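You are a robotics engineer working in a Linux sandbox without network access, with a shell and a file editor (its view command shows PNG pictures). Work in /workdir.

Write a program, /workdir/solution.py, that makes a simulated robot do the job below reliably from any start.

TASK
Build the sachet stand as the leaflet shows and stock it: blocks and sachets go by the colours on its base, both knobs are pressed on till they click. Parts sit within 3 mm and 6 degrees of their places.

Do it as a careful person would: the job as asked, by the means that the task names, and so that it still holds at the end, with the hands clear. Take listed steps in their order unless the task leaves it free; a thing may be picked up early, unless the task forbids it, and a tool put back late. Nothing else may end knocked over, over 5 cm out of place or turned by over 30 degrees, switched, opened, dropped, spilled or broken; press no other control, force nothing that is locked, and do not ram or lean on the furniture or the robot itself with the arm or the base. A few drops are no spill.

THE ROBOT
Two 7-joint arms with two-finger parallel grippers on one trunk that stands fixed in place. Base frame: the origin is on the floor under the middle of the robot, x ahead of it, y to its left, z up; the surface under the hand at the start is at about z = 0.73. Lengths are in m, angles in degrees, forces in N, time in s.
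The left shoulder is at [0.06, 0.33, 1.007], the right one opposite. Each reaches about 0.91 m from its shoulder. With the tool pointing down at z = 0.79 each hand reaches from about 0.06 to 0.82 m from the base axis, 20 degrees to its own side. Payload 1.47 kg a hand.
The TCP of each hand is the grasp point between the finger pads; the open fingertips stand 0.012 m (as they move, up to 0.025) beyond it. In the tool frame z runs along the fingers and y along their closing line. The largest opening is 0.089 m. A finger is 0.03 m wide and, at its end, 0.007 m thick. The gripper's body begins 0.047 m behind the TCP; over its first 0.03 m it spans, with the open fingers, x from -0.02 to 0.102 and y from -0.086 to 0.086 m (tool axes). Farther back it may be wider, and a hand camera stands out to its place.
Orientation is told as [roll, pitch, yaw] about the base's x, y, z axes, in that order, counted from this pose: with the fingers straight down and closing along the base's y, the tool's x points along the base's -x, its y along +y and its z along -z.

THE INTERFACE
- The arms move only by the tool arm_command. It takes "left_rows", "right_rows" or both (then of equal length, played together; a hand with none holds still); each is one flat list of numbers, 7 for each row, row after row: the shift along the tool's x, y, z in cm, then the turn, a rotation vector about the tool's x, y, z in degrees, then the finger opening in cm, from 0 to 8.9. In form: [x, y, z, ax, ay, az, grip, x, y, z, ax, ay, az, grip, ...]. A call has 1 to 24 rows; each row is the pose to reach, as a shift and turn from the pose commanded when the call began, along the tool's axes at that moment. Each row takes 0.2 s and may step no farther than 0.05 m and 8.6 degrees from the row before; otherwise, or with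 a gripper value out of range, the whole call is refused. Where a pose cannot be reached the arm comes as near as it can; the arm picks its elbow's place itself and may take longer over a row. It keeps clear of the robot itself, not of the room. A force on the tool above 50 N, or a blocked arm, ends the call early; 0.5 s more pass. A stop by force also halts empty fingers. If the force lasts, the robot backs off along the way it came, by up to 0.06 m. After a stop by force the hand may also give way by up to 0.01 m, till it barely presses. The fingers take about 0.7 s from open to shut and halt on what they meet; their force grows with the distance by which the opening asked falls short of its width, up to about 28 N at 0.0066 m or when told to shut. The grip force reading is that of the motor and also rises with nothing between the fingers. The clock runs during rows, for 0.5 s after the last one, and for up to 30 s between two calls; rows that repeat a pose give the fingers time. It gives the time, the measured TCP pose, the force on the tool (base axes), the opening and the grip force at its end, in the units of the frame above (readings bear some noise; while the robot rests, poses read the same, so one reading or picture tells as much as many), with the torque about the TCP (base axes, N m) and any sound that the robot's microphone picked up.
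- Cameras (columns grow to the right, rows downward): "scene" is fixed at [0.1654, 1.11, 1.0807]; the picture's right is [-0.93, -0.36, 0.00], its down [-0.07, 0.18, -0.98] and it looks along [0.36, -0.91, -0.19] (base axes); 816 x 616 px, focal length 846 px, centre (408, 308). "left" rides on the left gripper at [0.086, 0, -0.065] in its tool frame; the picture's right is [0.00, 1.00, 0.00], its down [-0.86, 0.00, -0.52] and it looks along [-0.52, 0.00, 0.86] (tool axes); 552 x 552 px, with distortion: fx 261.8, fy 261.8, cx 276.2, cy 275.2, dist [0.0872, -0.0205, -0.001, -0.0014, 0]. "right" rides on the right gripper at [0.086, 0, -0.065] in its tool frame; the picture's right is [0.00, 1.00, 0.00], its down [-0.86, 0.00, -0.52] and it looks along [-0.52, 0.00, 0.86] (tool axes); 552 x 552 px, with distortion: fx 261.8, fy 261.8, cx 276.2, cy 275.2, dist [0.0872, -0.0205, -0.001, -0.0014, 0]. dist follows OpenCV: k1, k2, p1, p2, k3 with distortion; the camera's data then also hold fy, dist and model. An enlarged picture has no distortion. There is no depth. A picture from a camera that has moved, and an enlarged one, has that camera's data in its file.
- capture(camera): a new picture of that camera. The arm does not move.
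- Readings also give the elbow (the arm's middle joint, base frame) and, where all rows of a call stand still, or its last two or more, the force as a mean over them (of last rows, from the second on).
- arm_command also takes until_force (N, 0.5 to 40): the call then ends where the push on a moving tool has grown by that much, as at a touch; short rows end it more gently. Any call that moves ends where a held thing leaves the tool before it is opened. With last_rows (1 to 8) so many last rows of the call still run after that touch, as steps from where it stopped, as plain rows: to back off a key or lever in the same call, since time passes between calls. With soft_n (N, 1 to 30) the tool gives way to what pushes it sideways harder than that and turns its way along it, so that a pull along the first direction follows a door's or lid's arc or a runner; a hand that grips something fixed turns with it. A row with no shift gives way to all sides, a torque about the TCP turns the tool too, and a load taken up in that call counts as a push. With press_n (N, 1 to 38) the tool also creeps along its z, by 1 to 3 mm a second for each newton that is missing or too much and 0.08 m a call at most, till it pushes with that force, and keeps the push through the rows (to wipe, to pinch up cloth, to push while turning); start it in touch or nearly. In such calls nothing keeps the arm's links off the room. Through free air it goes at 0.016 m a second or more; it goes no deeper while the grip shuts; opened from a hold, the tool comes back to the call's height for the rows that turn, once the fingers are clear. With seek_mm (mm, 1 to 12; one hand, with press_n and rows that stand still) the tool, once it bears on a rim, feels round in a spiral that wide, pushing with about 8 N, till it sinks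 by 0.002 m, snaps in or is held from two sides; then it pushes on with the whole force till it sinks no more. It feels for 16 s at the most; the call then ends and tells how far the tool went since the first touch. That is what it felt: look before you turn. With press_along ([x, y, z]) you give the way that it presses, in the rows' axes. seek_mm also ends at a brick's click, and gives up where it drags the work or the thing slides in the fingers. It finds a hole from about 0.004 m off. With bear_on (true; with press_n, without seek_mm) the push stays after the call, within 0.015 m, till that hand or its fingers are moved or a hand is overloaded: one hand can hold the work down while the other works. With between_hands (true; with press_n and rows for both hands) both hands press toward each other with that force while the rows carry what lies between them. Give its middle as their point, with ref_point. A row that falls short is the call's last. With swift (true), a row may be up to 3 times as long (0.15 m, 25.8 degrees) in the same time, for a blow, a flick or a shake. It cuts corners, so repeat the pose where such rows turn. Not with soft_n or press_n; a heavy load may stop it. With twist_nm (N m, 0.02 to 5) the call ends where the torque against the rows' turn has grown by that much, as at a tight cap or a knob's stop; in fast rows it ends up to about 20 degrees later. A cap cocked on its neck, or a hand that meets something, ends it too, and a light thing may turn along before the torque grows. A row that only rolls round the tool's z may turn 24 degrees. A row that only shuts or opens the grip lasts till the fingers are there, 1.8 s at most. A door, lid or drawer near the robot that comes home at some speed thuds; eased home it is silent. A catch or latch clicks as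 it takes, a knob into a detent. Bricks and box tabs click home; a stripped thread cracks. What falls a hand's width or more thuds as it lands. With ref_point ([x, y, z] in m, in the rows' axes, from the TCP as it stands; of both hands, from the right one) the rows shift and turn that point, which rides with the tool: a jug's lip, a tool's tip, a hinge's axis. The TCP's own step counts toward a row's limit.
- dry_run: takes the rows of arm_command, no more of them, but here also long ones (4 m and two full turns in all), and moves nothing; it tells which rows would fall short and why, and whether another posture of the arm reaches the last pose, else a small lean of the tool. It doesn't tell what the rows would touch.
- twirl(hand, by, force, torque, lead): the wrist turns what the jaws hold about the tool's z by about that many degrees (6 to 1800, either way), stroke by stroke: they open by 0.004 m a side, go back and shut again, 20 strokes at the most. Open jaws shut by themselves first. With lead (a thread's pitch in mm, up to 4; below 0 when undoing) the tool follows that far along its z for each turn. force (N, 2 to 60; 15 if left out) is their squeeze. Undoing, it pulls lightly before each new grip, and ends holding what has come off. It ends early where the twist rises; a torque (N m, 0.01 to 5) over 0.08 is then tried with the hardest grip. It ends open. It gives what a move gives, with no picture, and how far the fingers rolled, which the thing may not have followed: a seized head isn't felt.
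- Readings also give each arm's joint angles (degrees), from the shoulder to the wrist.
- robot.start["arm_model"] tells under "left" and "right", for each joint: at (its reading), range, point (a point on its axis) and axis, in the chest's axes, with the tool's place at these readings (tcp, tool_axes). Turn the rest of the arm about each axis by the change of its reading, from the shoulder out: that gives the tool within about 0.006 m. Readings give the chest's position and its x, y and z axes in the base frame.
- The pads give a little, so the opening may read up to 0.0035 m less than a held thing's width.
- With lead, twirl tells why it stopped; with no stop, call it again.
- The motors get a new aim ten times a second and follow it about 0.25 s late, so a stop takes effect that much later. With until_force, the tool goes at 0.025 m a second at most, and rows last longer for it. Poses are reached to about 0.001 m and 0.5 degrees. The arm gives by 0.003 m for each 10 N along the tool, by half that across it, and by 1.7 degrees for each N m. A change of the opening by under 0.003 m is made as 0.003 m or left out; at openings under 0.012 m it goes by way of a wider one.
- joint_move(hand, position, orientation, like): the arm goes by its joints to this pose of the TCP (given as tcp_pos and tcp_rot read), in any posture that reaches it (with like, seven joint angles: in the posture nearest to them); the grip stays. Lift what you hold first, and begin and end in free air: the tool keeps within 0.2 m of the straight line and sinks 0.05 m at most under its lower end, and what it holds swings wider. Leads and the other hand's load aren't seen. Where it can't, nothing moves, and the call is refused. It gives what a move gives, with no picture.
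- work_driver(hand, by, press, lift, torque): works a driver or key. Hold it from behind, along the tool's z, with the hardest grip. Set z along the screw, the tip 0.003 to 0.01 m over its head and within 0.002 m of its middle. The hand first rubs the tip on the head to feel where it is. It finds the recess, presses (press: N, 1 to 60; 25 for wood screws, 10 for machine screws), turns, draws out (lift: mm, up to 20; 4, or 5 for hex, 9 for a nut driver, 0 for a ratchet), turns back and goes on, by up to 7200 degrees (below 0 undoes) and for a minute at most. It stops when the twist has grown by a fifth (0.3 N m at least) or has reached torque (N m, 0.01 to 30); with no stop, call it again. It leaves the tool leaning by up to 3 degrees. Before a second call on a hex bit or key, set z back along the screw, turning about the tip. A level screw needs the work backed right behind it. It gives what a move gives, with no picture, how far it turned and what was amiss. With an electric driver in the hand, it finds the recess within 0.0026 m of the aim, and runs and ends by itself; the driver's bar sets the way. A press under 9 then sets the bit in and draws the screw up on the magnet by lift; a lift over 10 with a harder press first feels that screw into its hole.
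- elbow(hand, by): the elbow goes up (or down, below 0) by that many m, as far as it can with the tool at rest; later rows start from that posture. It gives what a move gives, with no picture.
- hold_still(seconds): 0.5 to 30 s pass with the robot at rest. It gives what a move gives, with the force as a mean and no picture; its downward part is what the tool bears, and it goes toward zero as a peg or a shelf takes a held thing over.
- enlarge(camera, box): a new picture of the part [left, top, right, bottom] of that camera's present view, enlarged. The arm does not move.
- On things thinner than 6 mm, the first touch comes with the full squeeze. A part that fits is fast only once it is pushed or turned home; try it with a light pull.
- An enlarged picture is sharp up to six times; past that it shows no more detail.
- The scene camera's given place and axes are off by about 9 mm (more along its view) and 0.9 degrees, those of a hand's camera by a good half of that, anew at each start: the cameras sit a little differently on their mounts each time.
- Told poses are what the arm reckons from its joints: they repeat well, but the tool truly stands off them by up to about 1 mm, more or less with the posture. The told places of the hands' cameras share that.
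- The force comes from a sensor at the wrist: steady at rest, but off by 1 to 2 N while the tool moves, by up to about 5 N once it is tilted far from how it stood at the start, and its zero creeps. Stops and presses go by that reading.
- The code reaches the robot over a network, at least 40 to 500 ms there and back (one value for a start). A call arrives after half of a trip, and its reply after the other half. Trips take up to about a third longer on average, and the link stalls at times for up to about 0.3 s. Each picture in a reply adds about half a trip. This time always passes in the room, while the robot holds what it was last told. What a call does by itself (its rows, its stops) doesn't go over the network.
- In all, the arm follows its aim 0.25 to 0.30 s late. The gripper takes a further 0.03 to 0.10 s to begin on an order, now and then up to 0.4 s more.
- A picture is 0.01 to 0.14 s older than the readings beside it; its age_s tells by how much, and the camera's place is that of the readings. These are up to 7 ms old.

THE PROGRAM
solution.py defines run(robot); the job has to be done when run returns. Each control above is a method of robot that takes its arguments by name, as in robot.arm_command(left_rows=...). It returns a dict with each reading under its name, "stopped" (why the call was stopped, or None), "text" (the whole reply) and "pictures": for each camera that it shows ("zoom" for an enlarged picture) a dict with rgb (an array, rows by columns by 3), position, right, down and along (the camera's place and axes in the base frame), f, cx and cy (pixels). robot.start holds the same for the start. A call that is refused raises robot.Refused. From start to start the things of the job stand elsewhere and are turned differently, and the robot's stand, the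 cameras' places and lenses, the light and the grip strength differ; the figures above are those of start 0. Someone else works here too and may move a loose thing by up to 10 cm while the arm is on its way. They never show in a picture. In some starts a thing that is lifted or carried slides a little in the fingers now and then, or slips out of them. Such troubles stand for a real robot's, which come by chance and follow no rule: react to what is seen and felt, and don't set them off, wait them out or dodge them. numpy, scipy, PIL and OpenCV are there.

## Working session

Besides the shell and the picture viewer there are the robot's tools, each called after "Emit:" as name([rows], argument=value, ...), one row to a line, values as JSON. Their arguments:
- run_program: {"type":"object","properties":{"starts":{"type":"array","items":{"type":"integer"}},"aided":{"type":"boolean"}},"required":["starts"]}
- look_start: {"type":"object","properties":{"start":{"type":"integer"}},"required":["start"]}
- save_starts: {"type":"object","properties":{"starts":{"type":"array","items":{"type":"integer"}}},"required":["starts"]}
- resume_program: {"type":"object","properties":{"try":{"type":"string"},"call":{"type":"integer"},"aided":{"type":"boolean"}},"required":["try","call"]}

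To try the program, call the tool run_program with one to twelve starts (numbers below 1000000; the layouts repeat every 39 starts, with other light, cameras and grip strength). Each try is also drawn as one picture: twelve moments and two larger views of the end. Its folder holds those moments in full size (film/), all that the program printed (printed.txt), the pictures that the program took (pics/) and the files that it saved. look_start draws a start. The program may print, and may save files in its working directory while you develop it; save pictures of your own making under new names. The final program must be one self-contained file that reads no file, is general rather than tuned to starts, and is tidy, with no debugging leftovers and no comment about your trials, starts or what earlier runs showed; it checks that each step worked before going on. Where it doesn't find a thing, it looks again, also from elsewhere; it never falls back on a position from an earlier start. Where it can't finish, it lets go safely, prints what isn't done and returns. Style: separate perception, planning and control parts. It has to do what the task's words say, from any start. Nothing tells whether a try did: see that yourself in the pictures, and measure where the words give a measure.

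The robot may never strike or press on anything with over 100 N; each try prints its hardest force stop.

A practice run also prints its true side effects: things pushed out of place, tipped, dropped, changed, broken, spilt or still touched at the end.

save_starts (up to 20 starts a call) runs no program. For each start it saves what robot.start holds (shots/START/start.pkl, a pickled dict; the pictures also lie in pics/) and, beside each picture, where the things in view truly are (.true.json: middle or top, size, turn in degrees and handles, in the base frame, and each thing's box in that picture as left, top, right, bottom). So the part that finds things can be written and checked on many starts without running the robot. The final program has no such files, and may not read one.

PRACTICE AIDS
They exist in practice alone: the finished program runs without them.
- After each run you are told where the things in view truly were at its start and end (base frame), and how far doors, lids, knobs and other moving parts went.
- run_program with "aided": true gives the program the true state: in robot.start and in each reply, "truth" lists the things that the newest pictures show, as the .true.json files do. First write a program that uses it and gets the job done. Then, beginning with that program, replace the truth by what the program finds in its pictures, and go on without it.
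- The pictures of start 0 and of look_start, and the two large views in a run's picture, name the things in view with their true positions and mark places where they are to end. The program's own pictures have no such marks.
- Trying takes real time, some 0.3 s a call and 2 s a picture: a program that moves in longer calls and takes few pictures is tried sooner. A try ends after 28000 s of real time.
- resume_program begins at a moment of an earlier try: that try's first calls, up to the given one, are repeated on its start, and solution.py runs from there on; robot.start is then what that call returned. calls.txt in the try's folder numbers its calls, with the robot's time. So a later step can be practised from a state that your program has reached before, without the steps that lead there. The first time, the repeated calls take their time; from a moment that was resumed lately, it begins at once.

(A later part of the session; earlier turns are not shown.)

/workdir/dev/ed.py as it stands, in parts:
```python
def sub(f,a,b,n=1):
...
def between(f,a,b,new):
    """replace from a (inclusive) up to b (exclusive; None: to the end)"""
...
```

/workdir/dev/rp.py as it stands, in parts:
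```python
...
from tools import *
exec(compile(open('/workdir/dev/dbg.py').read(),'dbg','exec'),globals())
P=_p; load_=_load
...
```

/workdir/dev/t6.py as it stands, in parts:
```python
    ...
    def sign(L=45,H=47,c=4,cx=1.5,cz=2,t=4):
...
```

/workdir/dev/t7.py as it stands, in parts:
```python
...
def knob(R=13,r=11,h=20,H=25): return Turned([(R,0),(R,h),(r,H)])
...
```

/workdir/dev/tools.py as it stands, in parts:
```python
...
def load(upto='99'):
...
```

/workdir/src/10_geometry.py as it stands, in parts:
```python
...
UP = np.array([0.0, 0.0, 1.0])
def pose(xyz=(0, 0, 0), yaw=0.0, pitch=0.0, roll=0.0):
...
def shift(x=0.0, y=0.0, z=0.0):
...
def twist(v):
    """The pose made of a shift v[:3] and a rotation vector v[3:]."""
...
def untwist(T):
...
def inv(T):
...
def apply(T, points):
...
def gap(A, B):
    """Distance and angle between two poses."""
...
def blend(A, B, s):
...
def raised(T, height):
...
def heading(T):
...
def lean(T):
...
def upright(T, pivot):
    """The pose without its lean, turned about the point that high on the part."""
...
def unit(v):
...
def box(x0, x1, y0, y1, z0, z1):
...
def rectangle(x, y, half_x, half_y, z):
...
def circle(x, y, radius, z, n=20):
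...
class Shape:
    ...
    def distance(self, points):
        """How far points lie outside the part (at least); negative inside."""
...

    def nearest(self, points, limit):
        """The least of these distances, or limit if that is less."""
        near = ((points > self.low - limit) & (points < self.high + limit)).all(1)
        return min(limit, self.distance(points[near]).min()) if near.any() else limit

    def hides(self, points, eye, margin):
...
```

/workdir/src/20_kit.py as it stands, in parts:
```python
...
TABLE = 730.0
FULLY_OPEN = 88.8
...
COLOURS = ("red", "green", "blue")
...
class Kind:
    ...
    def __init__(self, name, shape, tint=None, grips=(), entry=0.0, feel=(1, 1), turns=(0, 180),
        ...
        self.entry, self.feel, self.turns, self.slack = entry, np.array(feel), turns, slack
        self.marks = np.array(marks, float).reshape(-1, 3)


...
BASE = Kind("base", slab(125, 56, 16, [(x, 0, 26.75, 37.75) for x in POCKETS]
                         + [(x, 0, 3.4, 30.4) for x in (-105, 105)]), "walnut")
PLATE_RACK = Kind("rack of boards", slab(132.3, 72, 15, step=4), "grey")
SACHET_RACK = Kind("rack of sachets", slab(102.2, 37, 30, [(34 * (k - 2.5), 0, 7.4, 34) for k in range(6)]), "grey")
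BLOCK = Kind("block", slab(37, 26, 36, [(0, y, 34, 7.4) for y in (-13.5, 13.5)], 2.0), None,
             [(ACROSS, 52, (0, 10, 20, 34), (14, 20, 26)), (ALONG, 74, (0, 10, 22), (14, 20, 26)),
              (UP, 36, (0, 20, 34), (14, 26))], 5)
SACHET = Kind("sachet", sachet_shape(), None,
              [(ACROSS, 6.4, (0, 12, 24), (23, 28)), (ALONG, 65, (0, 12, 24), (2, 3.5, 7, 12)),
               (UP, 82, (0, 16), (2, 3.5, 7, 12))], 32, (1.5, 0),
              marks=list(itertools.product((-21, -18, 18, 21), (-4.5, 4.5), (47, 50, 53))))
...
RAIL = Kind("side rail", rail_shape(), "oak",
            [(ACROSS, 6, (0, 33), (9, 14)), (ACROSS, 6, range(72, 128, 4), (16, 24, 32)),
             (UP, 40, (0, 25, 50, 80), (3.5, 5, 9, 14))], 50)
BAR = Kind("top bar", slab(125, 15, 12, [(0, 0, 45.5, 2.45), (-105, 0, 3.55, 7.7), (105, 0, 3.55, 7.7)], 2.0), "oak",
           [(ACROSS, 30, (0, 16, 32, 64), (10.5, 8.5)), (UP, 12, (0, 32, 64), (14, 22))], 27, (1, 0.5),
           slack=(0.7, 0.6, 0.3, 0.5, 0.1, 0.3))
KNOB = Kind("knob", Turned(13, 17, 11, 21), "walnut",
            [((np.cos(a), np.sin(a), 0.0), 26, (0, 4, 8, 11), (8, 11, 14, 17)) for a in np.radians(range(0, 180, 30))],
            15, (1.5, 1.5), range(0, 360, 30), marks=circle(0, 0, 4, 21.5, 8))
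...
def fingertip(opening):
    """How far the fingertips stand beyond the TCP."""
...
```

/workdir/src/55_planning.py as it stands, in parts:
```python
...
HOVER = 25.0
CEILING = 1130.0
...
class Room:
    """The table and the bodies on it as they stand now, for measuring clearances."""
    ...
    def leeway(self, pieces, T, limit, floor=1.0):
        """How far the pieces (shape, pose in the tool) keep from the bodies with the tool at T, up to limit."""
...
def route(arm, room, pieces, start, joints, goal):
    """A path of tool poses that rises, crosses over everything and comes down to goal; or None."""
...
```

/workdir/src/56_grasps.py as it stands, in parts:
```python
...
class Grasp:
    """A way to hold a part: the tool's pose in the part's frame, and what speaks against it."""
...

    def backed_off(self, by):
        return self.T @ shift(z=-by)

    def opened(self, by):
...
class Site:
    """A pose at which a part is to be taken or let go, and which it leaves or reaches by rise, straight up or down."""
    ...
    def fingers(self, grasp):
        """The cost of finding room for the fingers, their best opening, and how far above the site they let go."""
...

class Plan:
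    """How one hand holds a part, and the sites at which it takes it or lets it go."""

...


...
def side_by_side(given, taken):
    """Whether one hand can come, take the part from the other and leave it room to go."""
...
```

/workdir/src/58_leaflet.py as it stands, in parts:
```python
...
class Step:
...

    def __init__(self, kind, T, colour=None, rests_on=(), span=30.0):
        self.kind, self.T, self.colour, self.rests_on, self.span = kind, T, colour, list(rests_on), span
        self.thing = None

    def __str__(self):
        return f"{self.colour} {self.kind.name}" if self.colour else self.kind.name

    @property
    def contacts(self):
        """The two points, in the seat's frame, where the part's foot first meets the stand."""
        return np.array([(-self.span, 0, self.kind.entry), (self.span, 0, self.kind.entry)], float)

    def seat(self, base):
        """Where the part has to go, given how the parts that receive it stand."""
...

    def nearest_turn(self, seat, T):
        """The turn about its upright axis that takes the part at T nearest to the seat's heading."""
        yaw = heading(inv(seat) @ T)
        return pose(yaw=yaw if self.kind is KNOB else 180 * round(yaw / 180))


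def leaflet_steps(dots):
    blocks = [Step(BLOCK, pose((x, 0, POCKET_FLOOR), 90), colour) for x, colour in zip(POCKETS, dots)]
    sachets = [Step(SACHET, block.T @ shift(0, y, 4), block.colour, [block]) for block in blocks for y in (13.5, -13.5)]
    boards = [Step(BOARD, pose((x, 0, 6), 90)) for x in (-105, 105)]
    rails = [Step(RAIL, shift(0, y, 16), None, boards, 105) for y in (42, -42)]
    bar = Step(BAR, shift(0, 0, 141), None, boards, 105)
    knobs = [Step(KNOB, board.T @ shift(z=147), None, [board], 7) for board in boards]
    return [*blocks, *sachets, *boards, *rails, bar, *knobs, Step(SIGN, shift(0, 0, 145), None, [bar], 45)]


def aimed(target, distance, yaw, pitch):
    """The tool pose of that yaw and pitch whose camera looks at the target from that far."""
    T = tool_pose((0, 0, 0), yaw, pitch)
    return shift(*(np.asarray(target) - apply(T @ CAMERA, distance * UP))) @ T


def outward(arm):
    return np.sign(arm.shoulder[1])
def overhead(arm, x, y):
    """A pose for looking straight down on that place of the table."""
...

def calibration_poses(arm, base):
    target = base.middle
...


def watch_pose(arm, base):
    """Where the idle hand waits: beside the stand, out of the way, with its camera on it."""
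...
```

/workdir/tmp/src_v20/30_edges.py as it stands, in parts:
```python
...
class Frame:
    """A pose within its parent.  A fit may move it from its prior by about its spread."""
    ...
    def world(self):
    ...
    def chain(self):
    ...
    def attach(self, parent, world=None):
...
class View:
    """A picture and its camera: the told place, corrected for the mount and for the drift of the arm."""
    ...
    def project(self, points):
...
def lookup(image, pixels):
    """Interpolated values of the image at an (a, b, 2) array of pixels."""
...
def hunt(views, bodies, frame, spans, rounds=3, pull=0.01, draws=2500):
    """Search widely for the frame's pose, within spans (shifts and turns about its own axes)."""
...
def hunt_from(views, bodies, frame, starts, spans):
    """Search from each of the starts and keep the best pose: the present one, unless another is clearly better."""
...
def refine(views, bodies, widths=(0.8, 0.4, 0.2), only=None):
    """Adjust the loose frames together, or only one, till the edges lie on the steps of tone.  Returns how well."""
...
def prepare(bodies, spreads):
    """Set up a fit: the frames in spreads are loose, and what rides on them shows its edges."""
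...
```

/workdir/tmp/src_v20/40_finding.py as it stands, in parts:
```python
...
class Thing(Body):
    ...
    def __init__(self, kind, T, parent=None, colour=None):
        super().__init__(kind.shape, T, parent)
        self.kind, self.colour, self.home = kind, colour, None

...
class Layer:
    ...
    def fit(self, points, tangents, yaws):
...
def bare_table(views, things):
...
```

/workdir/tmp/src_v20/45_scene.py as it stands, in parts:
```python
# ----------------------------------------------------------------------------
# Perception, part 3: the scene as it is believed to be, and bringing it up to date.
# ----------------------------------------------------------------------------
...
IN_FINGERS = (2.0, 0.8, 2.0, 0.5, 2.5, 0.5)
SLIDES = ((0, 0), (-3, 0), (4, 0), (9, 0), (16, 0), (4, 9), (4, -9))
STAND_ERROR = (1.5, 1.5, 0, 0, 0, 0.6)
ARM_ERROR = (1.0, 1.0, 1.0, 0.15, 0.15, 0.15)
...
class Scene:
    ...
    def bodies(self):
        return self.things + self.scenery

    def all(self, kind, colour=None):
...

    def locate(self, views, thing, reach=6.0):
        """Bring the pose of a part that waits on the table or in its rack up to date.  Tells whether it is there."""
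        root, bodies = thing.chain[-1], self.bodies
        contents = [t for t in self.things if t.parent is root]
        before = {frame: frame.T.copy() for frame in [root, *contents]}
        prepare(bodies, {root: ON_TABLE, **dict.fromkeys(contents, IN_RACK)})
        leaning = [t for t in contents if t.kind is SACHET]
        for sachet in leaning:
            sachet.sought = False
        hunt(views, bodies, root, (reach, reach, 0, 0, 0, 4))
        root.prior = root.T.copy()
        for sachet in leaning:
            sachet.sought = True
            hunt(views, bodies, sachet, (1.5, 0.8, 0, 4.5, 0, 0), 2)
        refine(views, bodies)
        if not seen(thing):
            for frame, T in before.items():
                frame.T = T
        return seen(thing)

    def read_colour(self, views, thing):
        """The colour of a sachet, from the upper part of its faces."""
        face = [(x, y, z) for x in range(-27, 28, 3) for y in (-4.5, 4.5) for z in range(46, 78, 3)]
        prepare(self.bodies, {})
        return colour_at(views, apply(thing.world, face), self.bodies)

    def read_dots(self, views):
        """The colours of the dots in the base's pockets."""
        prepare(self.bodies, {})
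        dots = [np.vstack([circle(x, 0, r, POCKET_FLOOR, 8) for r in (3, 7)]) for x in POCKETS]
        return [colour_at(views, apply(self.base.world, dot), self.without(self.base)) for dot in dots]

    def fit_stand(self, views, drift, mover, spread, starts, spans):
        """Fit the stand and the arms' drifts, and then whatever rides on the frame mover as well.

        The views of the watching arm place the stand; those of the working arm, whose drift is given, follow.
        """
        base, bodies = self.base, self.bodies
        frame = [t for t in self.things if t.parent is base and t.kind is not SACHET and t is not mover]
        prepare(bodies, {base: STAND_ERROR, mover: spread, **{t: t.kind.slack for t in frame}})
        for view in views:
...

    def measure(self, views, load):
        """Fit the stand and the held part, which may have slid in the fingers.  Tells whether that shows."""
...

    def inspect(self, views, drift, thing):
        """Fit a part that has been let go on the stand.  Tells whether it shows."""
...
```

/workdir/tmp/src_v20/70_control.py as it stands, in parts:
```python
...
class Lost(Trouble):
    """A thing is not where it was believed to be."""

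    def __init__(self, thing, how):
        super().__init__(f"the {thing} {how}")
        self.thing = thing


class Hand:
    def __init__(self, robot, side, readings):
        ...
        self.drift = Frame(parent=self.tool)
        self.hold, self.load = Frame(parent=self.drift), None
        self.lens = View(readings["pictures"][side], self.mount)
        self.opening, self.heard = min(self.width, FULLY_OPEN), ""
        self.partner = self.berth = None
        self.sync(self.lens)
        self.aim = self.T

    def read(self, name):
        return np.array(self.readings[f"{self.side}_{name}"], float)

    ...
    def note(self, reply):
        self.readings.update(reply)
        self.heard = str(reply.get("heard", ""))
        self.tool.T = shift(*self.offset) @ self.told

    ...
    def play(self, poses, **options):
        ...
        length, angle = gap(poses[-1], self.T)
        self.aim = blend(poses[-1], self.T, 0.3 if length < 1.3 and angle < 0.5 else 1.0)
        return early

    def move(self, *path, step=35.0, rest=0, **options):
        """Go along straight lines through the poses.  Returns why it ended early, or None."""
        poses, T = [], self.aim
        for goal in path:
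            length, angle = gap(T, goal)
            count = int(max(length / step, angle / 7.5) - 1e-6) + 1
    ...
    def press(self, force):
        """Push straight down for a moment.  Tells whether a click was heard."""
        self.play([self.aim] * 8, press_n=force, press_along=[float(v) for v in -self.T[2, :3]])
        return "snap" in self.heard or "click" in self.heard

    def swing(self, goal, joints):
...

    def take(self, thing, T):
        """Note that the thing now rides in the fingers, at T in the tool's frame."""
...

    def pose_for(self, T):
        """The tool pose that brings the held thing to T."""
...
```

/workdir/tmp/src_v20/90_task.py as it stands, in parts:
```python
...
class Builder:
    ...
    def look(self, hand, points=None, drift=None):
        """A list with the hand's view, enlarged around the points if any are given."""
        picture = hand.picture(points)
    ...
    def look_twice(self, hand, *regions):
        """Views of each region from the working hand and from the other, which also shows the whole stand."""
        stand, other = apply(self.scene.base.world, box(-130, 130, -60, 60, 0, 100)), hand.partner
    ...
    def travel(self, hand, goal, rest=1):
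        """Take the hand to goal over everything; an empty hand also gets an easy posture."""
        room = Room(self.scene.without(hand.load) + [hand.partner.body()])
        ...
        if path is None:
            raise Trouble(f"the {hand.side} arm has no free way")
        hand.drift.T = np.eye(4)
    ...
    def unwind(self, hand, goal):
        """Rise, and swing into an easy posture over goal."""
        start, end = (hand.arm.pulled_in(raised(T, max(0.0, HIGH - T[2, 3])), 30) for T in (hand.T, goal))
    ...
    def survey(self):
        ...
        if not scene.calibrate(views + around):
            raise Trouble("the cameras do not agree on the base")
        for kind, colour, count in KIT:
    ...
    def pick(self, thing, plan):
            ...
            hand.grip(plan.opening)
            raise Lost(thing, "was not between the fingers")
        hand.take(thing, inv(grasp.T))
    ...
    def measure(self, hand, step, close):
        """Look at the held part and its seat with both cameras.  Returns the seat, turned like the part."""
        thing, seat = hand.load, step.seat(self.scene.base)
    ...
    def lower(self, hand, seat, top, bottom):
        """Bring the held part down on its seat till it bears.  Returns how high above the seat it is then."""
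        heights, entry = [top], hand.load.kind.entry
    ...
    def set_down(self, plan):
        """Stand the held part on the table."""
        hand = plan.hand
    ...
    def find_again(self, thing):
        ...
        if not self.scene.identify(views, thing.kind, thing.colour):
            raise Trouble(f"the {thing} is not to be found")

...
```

```bash
cd /workdir && cat > src/42_search.py <<'EOF'
# ----------------------------------------------------------------------------
# Perception, part 3: finding a part that has fallen, however it lies.
# ----------------------------------------------------------------------------

DEPTHS = TABLE + np.r_[-2:70:0.8, 70:210:1.2]
SLANTS = np.radians(np.arange(-72, 73, 9))


class Crests:
    """The thin edges of a view.  Each spans a plane with the eye."""

    def __init__(self, view):
        slope = np.gradient(view.tone, axis=1) + 1j * np.gradient(view.tone, axis=0)
        doubled = ndimage.gaussian_filter((slope ** 2).mean(2), 0.7)
        size, across = np.sqrt(np.abs(doubled)).astype(np.float32), np.exp(0.5j * np.angle(doubled))
        across, pixels = np.dstack([across.real, across.imag]), np.dstack(np.meshgrid(*map(np.arange, view.size)))
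        ahead, behind = (lookup(size, pixels + side * across) for side in (1, -1))
        crest = (size > ahead) & (size >= behind) & (size > 1.2 * view.grain + 0.006)
        crest &= size > 0.3 * ndimage.maximum_filter(size, 7)
        crest[0, 0] = True
        centred = pixels + across * ((ahead - behind) / np.maximum(4 * size - 2 * ahead - 2 * behind, 1e-9))[..., None]
        self.view, self.eye, self.pixels = view, view.T[:3, 3], centred[crest]
        self.rays = unit(view.rays(self.pixels))
        self.planes = unit(np.cross(self.rays, view.rays(self.pixels + across[crest][:, ::-1] * (1, -1))))
        self.away, nearest = ndimage.distance_transform_edt(~crest, return_indices=True)
        self.nearest = (np.cumsum(crest) - 1).reshape(crest.shape)[tuple(nearest)]

    def vouch(self, points):
        """How well each point lies on an edge of this view, and that edge's plane."""
        column, row = np.rint(self.view.project(points)).clip(0, self.view.size - 1).astype(int).T
        planes = self.planes[self.nearest[row, column]]
        miss = ((points - self.eye) * planes).sum(1)
        return (self.away[row, column] < 3) * np.exp(-0.5 * (miss / 0.8) ** 2), planes


def edge_cloud(views, bodies):
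    """Points on edges that the views agree on, off the table and off the bodies, and the edges' directions."""
    crests, found = [Crests(view) for view in views], []
    for own in crests:
        chosen = slice(None, None, len(own.rays) // 3000 + 1)
        rays, planes = own.rays[chosen], own.planes[chosen]
        points = own.eye + (rays[:, None] * ((DEPTHS - own.eye[2]) / rays[:, 2:])[..., None]).reshape(-1, 3)
        votes = [other.vouch(points) for other in crests if other is not own]
        likely = np.flatnonzero(sum(weight for weight, _ in votes) > 1.7)
        ray = likely // len(DEPTHS)
        ways = np.stack([np.cross(rays, planes), rays], axis=1)[ray].transpose(0, 2, 1) @ [np.cos(SLANTS), np.sin(SLANTS)]
        agreed = sum(weight[likely, None] * np.exp(-0.5 * ((plane[likely, None] @ ways)[:, 0] / 0.09) ** 2)
                     for weight, plane in votes)
        points, ways = points[likely], np.take_along_axis(ways, agreed.argmax(1)[:, None, None], 2)[..., 0]
        height = points[:, 2] - TABLE
        for body in bodies:
            height = np.minimum(height, body.shape.distances(apply(inv(body.world), points), 2.0))
        score = agreed.max(1) * np.where(height < -3, 0, np.where(height < 1.5, 1.25, 1))
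        order = np.lexsort((-score, ray))
        best = order[np.unique(ray[order], return_index=True)[1]]
        best = best[(score[best] > 0.55 * len(votes)) & (height[best] >= 1.5)]
        found.append(np.c_[points[best], ways[best]])
    return np.hsplit(np.vstack(found), 2)


def straight_runs(points, ways, count):
    """Frames on the longest straight edges of the cloud, with z along them."""
    def members(point, way):
        offsets = points - point
        return ((np.linalg.norm(np.cross(offsets, way), axis=1) < 1.5 + 0.05 * np.abs(offsets @ way))
                & (np.abs(offsets @ way) < 35) & (np.abs(ways @ way) > 0.94))

    runs = [members(point, way) for point, way in zip(points[::3], ways[::3])]
    unused, frames = np.ones(len(points), bool), []
    while runs and len(frames) < count:
        run = max(runs, key=lambda r: (r & unused).sum())
        if (run & unused).sum() < 6:
            break
        unused &= ~run
        middle = points[run].mean(0)
        frames.append(along(middle, np.linalg.svd(points[run] - middle, full_matrices=False)[2][0]))
    return frames


def along(point, way):
    T, x = shift(*point), unit(np.cross(way, np.eye(3)[np.abs(way).argmin()]))
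    T[:3, :3] = np.c_[x, np.cross(way, x), way]
    return T


@functools.lru_cache(maxsize=None)
def edge_distances(shape):
    """The distance from the shape's edges for each millimetre cube in and around it."""
    clear = np.ones((shape.high - shape.low).astype(int) + 25, bool)
    for step in (-1, 0, 1):
        clear[tuple(np.rint(shape.points + step * shape.tangents - shape.low + 12).astype(int).T)] = False
    return ndimage.distance_transform_edt(clear).astype(np.float32)


def explained(shape, backs, points, width):
    """How many of the points lie on the shape's edges, for each of the inverse poses."""
    field = edge_distances(shape)
    local = (backs[:, :3].astype(np.float32) @ np.c_[points, np.ones(len(points))].T.astype(np.float32))
    cells = (local + (12.5 - shape.low)[:, None].astype(np.float32)).astype(np.int32)
    nearness = np.exp(-0.5 * (field / width) ** 2).ravel()
    return nearness[np.ravel_multi_index(tuple(cells.transpose(1, 0, 2)), field.shape, mode="clip")].sum(1)


def fallen_poses(shape, views, bodies, count=8):
    """The poses in which the shape best explains the edges that the bodies do not."""
    points, ways = edge_cloud(views, bodies)
    random = np.random.default_rng(0)
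    half = shape.points[:, 1] * 1e-3 + shape.points[:, 0] >= 0
    anchors = np.array([along(point, side * way) for point, way in zip(shape.points[half], shape.tangents[half])
                        for side in (1, -1)])
    spins = np.array([pose(yaw=angle) for angle in np.arange(0, 360, np.clip(400 / shape.radius, 5, 12))])
    found = []
    for frame in straight_runs(points, ways, 10):
        near = random.permutation(points[np.linalg.norm(points - frame[:3, 3], axis=1) < 2 * shape.radius])
        backs = (anchors[:, None] @ (spins @ inv(frame))).reshape(-1, 4, 4)
        backs = backs[np.argsort(-explained(shape, backs, near[:120], 3.5))[:12]]
        for scale in (1.0, 0.6, 0.3, 0.15):
            nudges = scale * random.normal(size=(150, 6)) * np.repeat([2.5, 150 / shape.radius], 3)
            tries = shift(*shape.middle) @ np.array([np.eye(4), *map(twist, nudges)]) @ shift(*-shape.middle) @ backs[:, None]
            scores = explained(shape, tries.reshape(-1, 4, 4), near[:250], 1 + 2 * scale).reshape(len(backs), -1)
            backs = tries[np.arange(len(backs)), scores.argmax(1)]
        found += zip(explained(shape, backs, points, 1.2), map(inv, backs))
    return distinct([T for _, T in sorted(found, key=lambda f: -f[0])], shape)[:count]


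def distinct(poses, shape):
    """The poses without those in which the shape stands as in an earlier one."""
    kept = []
    for T in poses:
        if all(np.linalg.norm(apply(T, shape.middle) - apply(other, shape.middle)) > 4 or T[:3, 2] @ other[:3, 2] < 0.99
               or abs(T[:3, 0] @ other[:3, 0]) < 0.99 and not isinstance(shape, Turned) for other in kept):
            kept.append(T)
    return kept


def upside_down(shape):
    return shift(*shape.middle) @ pose(roll=180) @ shift(*-shape.middle)


def settled(shape, T):
    """The pose made exactly level, if the shape all but lies flat on the table."""
    if isinstance(shape, Turned) and 10 < lean(T) < 170:
        T = T @ pose(yaw=np.degrees(np.arctan2(T[2, 1], T[2, 0])))
    axis = T[:3, np.abs(T[2, :3]).argmax()]
    tilt = np.degrees(np.cross(axis, UP * np.sign(axis[2])))
    middle = apply(T, shape.middle)
    flat = shift(*middle) @ twist(np.r_[0, 0, 0, tilt]) @ shift(*-middle) @ T
    flat = raised(flat, TABLE - apply(flat, shape.corners)[:, 2].min())
    return flat if np.abs(apply(flat, shape.corners) - apply(T, shape.corners)).max() < 2.0 else T
EOF
cat > tmp/e1.py <<'EOF'
import sys; sys.path.insert(0,'/workdir/dev')
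from ed import *
sub('src/10_geometry.py','''    def nearest(self, points, limit):
        """The least of these distances, or limit if that is less."""
        near = ((points > self.low - limit) & (points < self.high + limit)).all(1)
        return min(limit, self.distance(points[near]).min()) if near.any() else limit
''','''    def near(self, points, limit):
        return ((points > self.low - limit) & (points < self.high + limit)).all(1)

    def distances(self, points, limit):
        """These distances, up to limit."""
        out, near = np.full(len(points), limit), self.near(points, limit)
        out[near] = np.minimum(self.distance(points[near]), limit)
        return out

    def nearest(self, points, limit):
        """The least of these distances, or limit if that is less."""
        near = self.near(points, limit)
        return min(limit, self.distance(points[near]).min()) if near.any() else limit
''')
sub('src/40_finding.py','self.kind, self.colour, self.home = kind, colour, None','self.kind, self.colour, self.home, self.lost = kind, colour, None, False')
f='src/45_scene.py'
sub(f,'Perception, part 3: the scene','Perception, part 4: the scene')
sub(f,'''SLIDES = ((0, 0), (-3, 0), (4, 0), (9, 0), (16, 0), (4, 9), (4, -9))
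''','''ANYHOW = (2, 2, 2, 3, 3, 3)
SLIDES = ((0, 0), (-3, 0), (4, 0), (9, 0), (16, 0), (4, 9), (4, -9))
SWINGS = tuple(itertools.product((-6, 2, 10), (-35, -26, -17, -9, 9, 17, 26, 35)))
''')
sub(f,'''        return self.things + self.scenery
''','''        return [t for t in self.things if not any(getattr(f, "lost", False) for f in t.chain)] + self.scenery
''')
between(f,'    def locate(self','    def read_colour','''    def locate(self, views, thing, reach=6.0):
        """Bring the pose of a part that waits on the table or in its rack up to date.  Tells whether it is there."""
        root, bodies = thing.chain[-1], self.bodies
        contents = [t for t in self.things if t.parent is root]
        before = {frame: frame.T.copy() for frame in [root, *contents]}
        footing = Frame(shift(*root.middle))
        root.attach(footing)
        prepare(bodies, {footing: ON_TABLE, **dict.fromkeys(contents, IN_RACK)})
        leaning = [t for t in contents if t.kind is SACHET]
        for sachet in leaning:
            sachet.sought = False
        hunt(views, bodies, footing, (reach, reach, 0, 0, 0, 4))
        footing.prior = footing.T.copy()
        for sachet in leaning:
            sachet.sought = True
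            hunt(views, bodies, sachet, (1.5, 0.8, 0, 4.5, 0, 0), 2)
        refine(views, bodies)
        root.attach(None)
        if not seen(thing):
            for frame, T in before.items():
                frame.T = T
        return seen(thing)

    def recover(self, views, thing):
        """Find a lost thing again, where it was or anywhere in the views.  Tells whether it shows."""
        group = [t for t in self.things if thing in t.chain]
        others, shape, was = self.without(*group), thing.shape, thing.world
        wide, close = ([v for v in views if (v.focal[0] < 300) == is_wide] for is_wide in (True, False))
        starts = [T @ pose(yaw=180 * round(heading(inv(T) @ was) / 180)) for view in wide if thing.kind.stands
                  for _, T, _ in sightings(view, thing.kind, np.eye(4), [thing.colour or thing.kind.tint], 2)]
        if thing.kind.grips:
            starts += [T @ flip for T in fallen_poses(shape, close, others) for flip in (np.eye(4), upside_down(shape))]
        room, parent, results = Room(others), thing.parent, []
        for T in distinct([was, *starts], shape):
            centre = Frame(T @ shift(*shape.middle))
            thing.attach(centre, T)
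            spans = ANYHOW if thing.kind.grips else (8, 8, 0, 0, 0, 3)
            fit(close, others + group, {centre: np.array(spans)}, [(centre, spans)], (0.8, 0.4))
            evidence = sum(2 * t.matched - t.seen for t in group)
            if seen(thing, 0.55) and room.leeway([(shape, np.eye(4))], thing.world, 1.0, -3.0) > -3.0:
                results.append((evidence, thing.world))
        thing.attach(parent, was)
        if not results:
            return False
        T = max(results, key=lambda r: r[0])[1]
        thing.attach(parent if gap(T, was)[0] < 4 else None, settled(shape, T))
        thing.lost = False
        return True

''')
between(f,'    def measure(self','    def inspect','''    def hold_search(self, load, moves):
        """How loose a held part's pose is, the starts from which to seek it after these moves, and how widely."""
        hold = load.parent
        down = -hold.world[2, :3] * [1, 0, 1]
        wobble = np.array((0, 0.2, 0, 1, 0, 1)) * (load.kind is SACHET)
        starts = [hold.T @ shift(*(slid * down)) @ pose(pitch=turn) for slid, turn in moves]
        return IN_FINGERS + 2.5 * wobble, starts, (5, 0, 5, 0, 5, 0) + 5 * wobble

    def measure(self, views, load):
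        """Fit the stand and the held part, which may have slid in the fingers.  Tells whether that shows."""
        for moves in (SLIDES, SWINGS):
            self.fit_stand(views, load.parent.parent, load.parent, *self.hold_search(load, moves))
            if load.support > 0.85:
                break
        return seen(load)

    def gauge(self, views, load):
        """Fit a part that is held in mid-air, and the drift of the arm that holds it.  Tells whether it shows."""
        hold, drift = load.parent, load.parent.parent
        for moves in (SLIDES, SWINGS):
            spread, starts, spans = self.hold_search(load, moves)
            prepare(self.bodies, {hold: np.add(spread, (0, 0.5, 0, 1, 0, 1)), drift: ARM_ERROR})
            hunt_from(views, self.bodies, hold, starts, np.add(spans, (0, 1.5, 0, 2, 0, 2)))
            refine(views, self.bodies)
            if load.support > 0.85:
                break
        return seen(load)

''')
f='src/20_kit.py'
sub(f,'''        self.marks = np.array(marks, float).reshape(-1, 3)
''','''        self.marks, self.stands = np.array(marks, float).reshape(-1, 3), shape.high[1] > 10
''')
f='src/56_grasps.py'
sub(f,'''    def backed_off(self, by):''','''    @property
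    def pinch(self):
        """The frame, in the tool's, about which the part turns if it slips."""
        return shift(z=fingertip(self.width) - min(self.bite, 16) / 2)

    def backed_off(self, by):''')
sub(f,'''class Plan:
''','''def taken_at(thing):
    """The pose in which the closing fingers leave a part: one that leans in its rack is set upright."""
    return thing.world if thing.parent is None else upright(thing.world, thing.shape.high[2] - 15)


def lift_for(kind):
    return max(20.0, kind.entry + 4)


def sources(room, thing):
    """The sites at which the thing may be taken; a sachet may be tipped a little in its slot."""
    tips = (0, -3, 3) if thing.kind is SACHET and thing.parent else (0,)
    return [Site(room, taken_at(thing) @ shift(z=26) @ pose(roll=tip) @ shift(z=-26), lift_for(thing.kind), Site.TAKING,
                 2.0 * bool(tip)) for tip in tips]


def seats(room, kind, T):
    """The sites at which a part may be let go on the stand; a rail slides the last bit by itself."""
    return [Site(room, T @ pose(yaw=turn), kind.entry + 8, Site.LEAVING, drops=(0, 3, 7) if kind is RAIL else (0,))
            for turn in kind.turns]


class Plan:
''')
f='src/58_leaflet.py'
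sub(f,'''        self.thing = None

''','''        self.thing, self.done = None, False

''')
sub(f,'''        return pose(yaw=yaw if self.kind is KNOB else 180 * round(yaw / 180))
''','''        return pose(yaw=yaw if self.kind is KNOB else 180 * round(yaw / 180))

    def takes(self, thing):
        return thing.kind is self.kind and thing.colour == self.colour

    def seated(self, base, thing):
        """Whether the thing sits in this step's place; a knob may still wait for its press, a sachet lean in its slot."""
        seat = self.seat(base)
        miss = untwist(inv(seat @ self.nearest_turn(seat, thing.world)) @ thing.world)
        return (np.linalg.norm(miss[:2]) < (4.5 if self.kind is SACHET else 2.8)
                and abs(miss[2]) < (7 if self.kind is KNOB else 2)
                and np.linalg.norm(miss[3:]) < (9 if self.kind in (SACHET, KNOB) else 4))

    def trials(self):
        """For each fresh look, the offsets at which to feel for the opening; a sachet turns in the fingers if it is rubbed."""
        if self.kind is SACHET:
            return [[(x, 0)] for x in (0, 0, 1.3, -1.3, 2.2, -2.2)]
        spiral = [(0.6 + 0.14 * k) * np.array([np.cos(2.4 * k + 0.9), np.sin(2.4 * k + 0.9)]) for k in range(9)]
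        return [[(0, 0)] + [way * self.kind.feel * aside for aside in spiral] for way in (1, -1, 1.4)]
''')
sub(f,'''def calibration_poses(''','''def ring_poses(arm, x, y):
    """Poses for looking down on that place from five sides."""
    target = shift(x, y, TABLE + 20)
    bearing = np.degrees(np.arctan2(y - arm.shoulder[1], x - arm.shoulder[0]))
    above = aimed((0, 0, 0), 370, 180 + bearing / 2, 31)
    return [arm.pulled_in(target @ pose(yaw=side, pitch=24) @ pose(yaw=-side) @ above, 25)
            for side in bearing + np.arange(36, 360, 72)]


def calibration_poses(''')
f='src/70_control.py'
sub(f,'''    """A thing is not where it was believed to be."""

    def __init__(self, thing, how):
        super().__init__(f"the {thing} {how}")
        self.thing = thing
''','''    """A thing is not where it was believed to be, and has to be searched for."""

    def __init__(self, thing, how):
        super().__init__(f"the {thing} {how}")
        thing.lost = True
''')
sub(f,'''        self.hold, self.load = Frame(parent=self.drift), None
''','''        self.hold, self.load, self.taken = Frame(parent=self.drift), None, None
''')
sub(f,'self.opening, self.heard = min(self.width, FULLY_OPEN), ""','self.opening, self.clicks = min(self.width, FULLY_OPEN), 0')
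sub(f,'''        self.heard = str(reply.get("heard", ""))
''','''        self.clicks += any(sound in str(reply.get("heard", "")) for sound in ("snap", "click"))
''')
sub(f,'''        self.aim = blend(poses[-1], self.T, 0.3 if length < 1.3 and angle < 0.5 else 1.0)
        return early
''','''        self.aim = blend(poses[-1], self.T, 0.3 if length < 1.3 and angle < 0.5 else 1.0)
        self.check_load()
        return early

    def check_load(self):
        if self.load and self.width < 1.5:
            raise Lost(self.let_go(), "slipped out of the fingers")
''')
sub(f,'''        """Push straight down for a moment.  Tells whether a click was heard."""
        self.play([self.aim] * 8, press_n=force, press_along=[float(v) for v in -self.T[2, :3]])
        return "snap" in self.heard or "click" in self.heard
''','''        """Push straight down for a moment."""
        self.play([self.aim] * 8, press_n=force, press_along=[float(v) for v in -self.T[2, :3]])
''')
sub(f,'''        self.aim = self.T
        return gap(self.T, goal)[0] < 10
''','''        self.aim = self.T
        self.check_load()
        return gap(self.T, goal)[0] < 10
''')
between(f,'    def take(self','    def pose_for','''    def take(self, thing, grasp):
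        """Note that the thing now rides in the fingers."""
        self.load, self.taken, self.hold.T = thing, grasp, grasp.pinch
        thing.parent, thing.T = self.hold, inv(grasp.T @ grasp.pinch)

    def let_go(self):
        """Note that the held thing now stands by itself, and return it."""
        thing, self.load = self.load, None
        thing.attach(None)
        return thing

    @property
    def grasp(self):
        """How the load is held now, after any sliding."""
        grasp = Grasp(self.load.kind, inv(self.hold.T @ self.load.T), self.taken.width, self.taken.bite, 0.0)
        grasp.possible = True
        return grasp

''')
EOF
python3 tmp/e1.py
cat > src/80_crew.py <<'EOF'
# ----------------------------------------------------------------------------
# Control, part 2: both hands move through the scene and look at it.
# ----------------------------------------------------------------------------

HIGH = 1050.0
KIT = [(PLATE_RACK, None, 1), (SACHET_RACK, None, 1), *((BLOCK, c, 1) for c in COLOURS), (BAR, None, 1), (KNOB, None, 2)]
LOOKOUTS = [(x, y) for x in (520, 740) for y in (0, 240, -240)]


class Crew:
    def __init__(self, robot):
        readings = dict(robot.start)
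        self.hands = left, right = [Hand(robot, side, readings) for side in ("left", "right")]
        left.partner, right.partner = right, left
        self.scene = Scene()

    def way(self, hand, goal):
        room = Room(self.scene.without(hand.load) + [hand.partner.body()])
        return route(hand.arm, room, hand.pieces, hand.T, hand.joints, goal)

    def travel(self, hand, goal):
        """Take the hand to goal over everything; an empty hand also gets an easy posture."""
        path, easy = self.way(hand, goal), hand.arm.easy_posture(goal, 5)
        if easy is not None and (path is None or not hand.load and np.abs(hand.arm.follow(hand.joints, path)[0] - easy).max() > 60):
            self.unwind(hand, goal)
            path = self.way(hand, goal)
        if path is None:
            raise Trouble(f"the {hand.side} arm has no free way")
        hand.drift.T = np.eye(4)
        hand.go(*path, rest=1)

    def unwind(self, hand, goal):
        """Rise, and swing into an easy posture over goal."""
        height = CEILING if hand.load else HIGH
        start, end = (hand.arm.pulled_in(raised(T, max(0.0, height - T[2, 3])), 30) for T in (hand.T, goal))
        if hand.T[2, 3] < height - 10:
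            hand.move(start)
        joints = hand.arm.easy_posture(end, 5)
        if joints is not None:
            hand.swing(end, joints)

    def stand_by(self, hand):
        if gap(hand.T, hand.berth)[0] > 25:
            self.travel(hand, hand.berth)
        if hand.opening < FULLY_OPEN and not hand.load:
            hand.grip(FULLY_OPEN)

    def look(self, hand, points=None, drift=None):
        """A list with the hand's view, enlarged around the points if any are given."""
        picture = hand.picture(points)
        if picture is None:
            return []
        view = View(picture, hand.mount, drift)
        hand.sync(view)
        view.screens = [hand.body(camera=False), hand.partner.body()]
        return [view]

    def look_twice(self, hand, *regions):
        """Views of each region from the working hand and from the other, which also shows the whole stand."""
        stand, other = apply(self.scene.base.world, box(-130, 130, -60, 60, 0, 100)), hand.partner
        views = self.look(other, np.vstack([stand, *regions]), other.drift)
        for k, points in enumerate(regions):
            views += self.look(hand, points, hand.drift)
            views += self.look(other, points, other.drift) if k or len(regions) == 1 else []
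        return views

    def look_around(self, x, y):
        """Whole and enlarged views of a place on the table from several sides."""
        hand, views = min(self.hands, key=lambda h: (bool(h.load), -y * outward(h.arm))), []
        if hand.partner.berth is not None:
            self.stand_by(hand.partner)
        for T in ring_poses(hand.arm, x, y):
            try:
                hand.opening = hand.opening if views or hand.T[2, 3] < TABLE + 200 else FULLY_OPEN
                self.travel(hand, T)
            except Trouble:
                continue
            views += self.look(hand) + self.look(hand, circle(x, y, 170, TABLE + 20))
        return views

    def lookouts(self, near):
        """Yield sets of views of the table, beginning near that place."""
        for place in [near, *sorted(LOOKOUTS, key=lambda p: np.hypot(p[0] - near[0], p[1] - near[1]))]:
            yield self.look_around(*place)

    def moor(self):
        """Give each hand its place beside the stand."""
        for hand in self.hands:
            hand.berth = watch_pose(hand.arm, self.scene.base)

    def search(self, thing):
        """Find a lost thing again."""
        if not any(self.scene.recover(views, thing) for views in self.lookouts(thing.middle[:2])):
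            raise Stuck(f"the {thing} is not to be found")
        if thing is self.scene.base:
            self.moor()

    def find(self, views, kind, colour=None):
        """Add a part that stands on the table to the scene, looking from elsewhere if the views do not show it."""
        if not any(self.scene.identify(some, kind, colour) for some in itertools.chain([views], self.lookouts((620, 0)))):
            raise Stuck(f"the {kind.name} is not to be found")

    def survey(self):
        """Calibrate the cameras on the base and find all parts.  Returns the colours of the base's dots."""
        scene, views = self.scene, []
        for hand in self.hands:
            hand.berth = overhead(hand.arm, 620, 200 * outward(hand.arm))
            self.unwind(hand, hand.berth)
        for hand in self.hands:
            views += self.look(hand)
        if not any(scene.identify([view], BASE) for view in views):
            self.find(views, BASE)
        above, around = list(views), []
        self.moor()
        self.stand_by(self.hands[1])
        for hand in self.hands:
            for k, T in enumerate([*calibration_poses(hand.arm, scene.base), hand.berth]):
                self.travel(hand, T)
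                around += self.look(hand) + self.look(hand, apply(scene.base.T, 1.1 * BASE.shape.corners))
                above += around[-2:-1] if k == 1 else []
        if not scene.calibrate(views + around):
            raise Stuck("the cameras do not agree on the base")
        for kind, colour, count in KIT:
            for _ in range(count):
                self.find(above, kind, colour)
        leaflet = find_leaflet(above, scene.base)
        scene.scenery += [leaflet] if leaflet else []
        scene.bare = bare_table(above, scene.things)
        return self.read_colours(views + around)

    def read_colours(self, views):
        """Tell the colours of the sachets and of the dots, looking closer while they do not add up."""
        scene = self.scene
        for _ in range(4):
            for sachet in scene.all(SACHET):
                sachet.colour = scene.read_colour(views, sachet) or sachet.colour
            dots = scene.read_dots(views)
            if any(len(scene.all(SACHET, colour)) != 2 for colour in COLOURS):
                views = views + self.look_around(*scene.all(SACHET_RACK)[0].middle[:2])
            elif set(dots) != set(COLOURS):
                views = views + self.look_around(*scene.base.middle[:2])
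            else:
                return dots
        raise Stuck("the colours cannot be told apart")
EOF
cat > src/85_handling.py <<'EOF'
# ----------------------------------------------------------------------------
# Control, part 3: taking, passing, fitting and pressing a part.
# ----------------------------------------------------------------------------

class Fitter(Crew):
    def close_on(self, hand, grasp, T):
        """Reach for the part at T and shut the fingers.  Tells whether they hold it; if not they have backed off."""
        opening = hand.opening
        if not hand.move(T @ grasp.backed_off(grasp.bite + 8), T @ grasp.T, step=5, until_force=7) \
                or gap(hand.T, T @ grasp.T)[0] < 2:
            hand.grip(0)
            if abs(hand.width - grasp.width) < 3:
                return True
            hand.grip(opening)
        hand.move(T @ grasp.backed_off(grasp.bite + 14), step=10)
        return False

    def pick(self, thing, plan):
        hand, grasp, site = plan.hand, plan.grasp, plan.sites[0]
        self.stand_by(hand.partner)
        hand.opening = site.fingers(grasp)[1]
        tipped = inv(taken_at(thing)) @ site.T
        self.travel(hand, hand.arm.pulled_in(site.T @ grasp.backed_off(grasp.bite + 55), 8))
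        for back in (grasp.bite + 14, 0):
            around = apply(thing.world, box(*np.c_[thing.shape.low - 12, thing.shape.high + 12].ravel()))
            if not self.scene.locate(self.look(hand, around), thing, 8 if back else 3):
                thing.chain[-1].lost = not seen(thing.chain[-1])
                raise Lost(thing, "is not where it was")
            if back:
                hand.go(taken_at(thing) @ tipped @ grasp.backed_off(back), step=20, rest=1)
        if not self.close_on(hand, grasp, taken_at(thing) @ tipped):
            raise Lost(thing, "was not between the fingers")
        hand.take(thing, grasp)
        if hand.move(raised(hand.aim, site.rise), step=5, until_force=15):
            self.withdraw(hand, site.fingers(grasp)[1])
            raise Lost(thing, "is caught")

    def withdraw(self, hand, opening, by=12):
        """Open the fingers and draw them off the part."""
        bite, thing = hand.taken.bite, hand.let_go()
        hand.grip(opening)
        hand.move(hand.aim @ shift(z=-bite - by), step=10, rest=1)
        return thing

    def hand_over(self, giver, taken, T):
        """Pass the load to the other hand, with the part at T."""
        taker, thing = giver.partner, giver.load
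        self.stand_by(taker)
        self.travel(giver, giver.arm.pulled_in(shift(y=200 * outward(giver.arm)) @ giver.pose_for(T), 20))
        taker.opening = taken.opened(14)
        self.travel(taker, T @ taken.backed_off(taken.bite + 50))
        self.travel(giver, giver.pose_for(T))
        for back in (taken.bite + 14, 0):
            views = self.look(taker, thing.corners) + self.look(giver, thing.corners, giver.drift)
            if not self.scene.gauge(views, thing):
                raise Fumbled(f"the {thing} has turned in the fingers")
            if not side_by_side(giver.grasp, taken, 0.5):
                raise Trouble(f"the {thing} has slid in the fingers")
            if back:
                taker.go(thing.world @ taken.backed_off(back), step=20, rest=1)
        if not self.close_on(taker, taken, thing.world):
            raise Trouble(f"the {taker.side} hand did not get hold of the {thing}")
        self.withdraw(giver, giver.taken.opened(14), 50)
        taker.take(thing, taken)
        self.stand_by(giver)

    def set_down(self, plan):
        """Stand the held part on the table."""
        hand, site = plan.hand, plan.sites[0]
        self.stand_by(hand.partner)
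        self.travel(hand, hand.pose_for(raised(site.T, HOVER)))
        hand.move(hand.pose_for(raised(site.T, 8)), step=4, until_force=4)
        hand.move(hand.pose_for(raised(site.T, -4)), step=1, until_force=4)
        self.withdraw(hand, site.fingers(plan.grasp)[1]).attach(None, site.T)

    def put_away(self, hand):
        """Lower the held part onto a free place, however it hangs, and let go."""
        thing = hand.load
        self.stand_by(hand.partner)
        for place in self.scene.free_places(thing, (500, 80 * outward(hand.arm)), 4):
            down = tool_pose(place[:3, 3], heading(hand.T @ TOOL_DOWN))
            above = raised(down, 2 * thing.shape.radius + 40)
            if self.way(hand, above):
                self.travel(hand, above)
                break
        hand.move(raised(hand.aim, TABLE + 15 - hand.aim[2, 3]), step=4, until_force=4)
        self.withdraw(hand, FULLY_OPEN, 40).lost = True

    def measure(self, hand, step, close):
        """Look at the held part and its seat with both cameras.  Returns the seat, turned like the part."""
        thing, base = hand.load, self.scene.base
        seat = step.seat(base)
        whole = np.vstack([thing.corners, apply(seat, step.contacts)])
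        spots = [apply(seat, point + box(-22, 22, -22, 22, -12, 25)) for point in step.contacts]
        spots = [np.vstack(spots)] if step.span < 50 else spots
        shows = self.scene.measure(self.look_twice(hand, whole, *(spots if close else ())), thing)
        hand.check_load()
        if not seen(base, 0.35):
            raise Lost(base, "is not where it was")
        if not shows:
            raise Fumbled(f"the {thing} has turned in the fingers")
        seat = step.seat(base)
        return seat @ step.nearest_turn(seat, thing.world)

    def lower(self, hand, seat, top, bottom):
        """Bring the held part down on its seat till it bears.  Returns how high above the seat it is then."""
        heights, kind = [top], hand.load.kind
        while heights[-1] > bottom:
            heights.append(max(bottom, heights[-1] - (3.5 if bottom + 10 < heights[-1] < kind.entry - 3 else 1.0)))
        hand.move(*(hand.pose_for(raised(seat, h)) for h in heights), until_force=4 if kind is SACHET else 5)
        return (inv(seat) @ hand.load.world)[2, 3]

    def insert(self, step, plan):
        """Bring the held part over its seat and into it, and let go."""
        hand, kind, site = plan.hand, step.kind, plan.sites[0]
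        _, opening, drop = site.fingers(plan.grasp)
        self.stand_by(hand.partner)
        self.travel(hand, hover(hand, site))
        seat = self.measure(hand, step, False)
        if gap(plan.grasp.T, hand.grasp.T)[1] > 7:
            raise Trouble(f"the {hand.load} has turned in the fingers")
        hand.move(*(hand.pose_for(raised(seat, kind.entry + h)) for h in (12, 4.5)), step=5, rest=1, until_force=6)
        for offsets in step.trials():
            seat, height = self.measure(hand, step, True), kind.entry + 3.5
            for offset in offsets:
                height = self.lower(hand, seat @ shift(*offset), height - 0.5, drop or -3.5)
                if height < (7 if kind is KNOB else drop + 2):
                    return self.release(hand, step, opening)
            hand.go(*(hand.pose_for(raised(seat, kind.entry + h)) for h in (7, 4.5)), step=8, rest=1)
        hand.go(hand.pose_for(raised(seat, kind.entry + HOVER)), step=8)
        raise Trouble(f"the {hand.load} does not go in")

    def release(self, hand, step, opening):
        """Let go of the part on its seat, and see that it sits there."""
        base, thing = self.scene.base, self.withdraw(hand, opening)
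        seat = step.seat(base)
        thing.attach(base, seat @ step.nearest_turn(seat, thing.world))
        shows = self.scene.inspect(self.look_twice(hand, thing.corners), hand.drift, thing)
        thing.attach(None)
        if not (shows and step.seated(base, thing)):
            raise Lost(thing, "does not sit right")

    def press_home(self, hand, knob):
        """Press a knob down with the shut fingertips.  Tells whether it clicked."""
        clicks = hand.clicks
        hand.grip(0)
        tips = apply(hand.drift.world, rectangle(0, 0, 14, 6, fingertip(0)))
        tip = tips[tips[:, 2] < tips[:, 2].min() + 1.5].mean(0)
        touch = shift(*(apply(knob.world, knob.shape.high[2] * UP) - tip)) @ hand.T
        hand.go(raised(touch, 12), raised(touch, 4), step=10)
        hand.move(raised(touch, -8), step=1, until_force=4)
        for force in (22, 30, 38):
            if hand.clicks == clicks:
                hand.press(force)
        hand.opening = 40.0
        hand.go(raised(touch, 8), raised(touch, 25), step=5, rest=1)
        self.scene.inspect(self.look_twice(hand, knob.corners), hand.drift, knob)
        return hand.clicks > clicks
EOF
```

```text
(no output)
```

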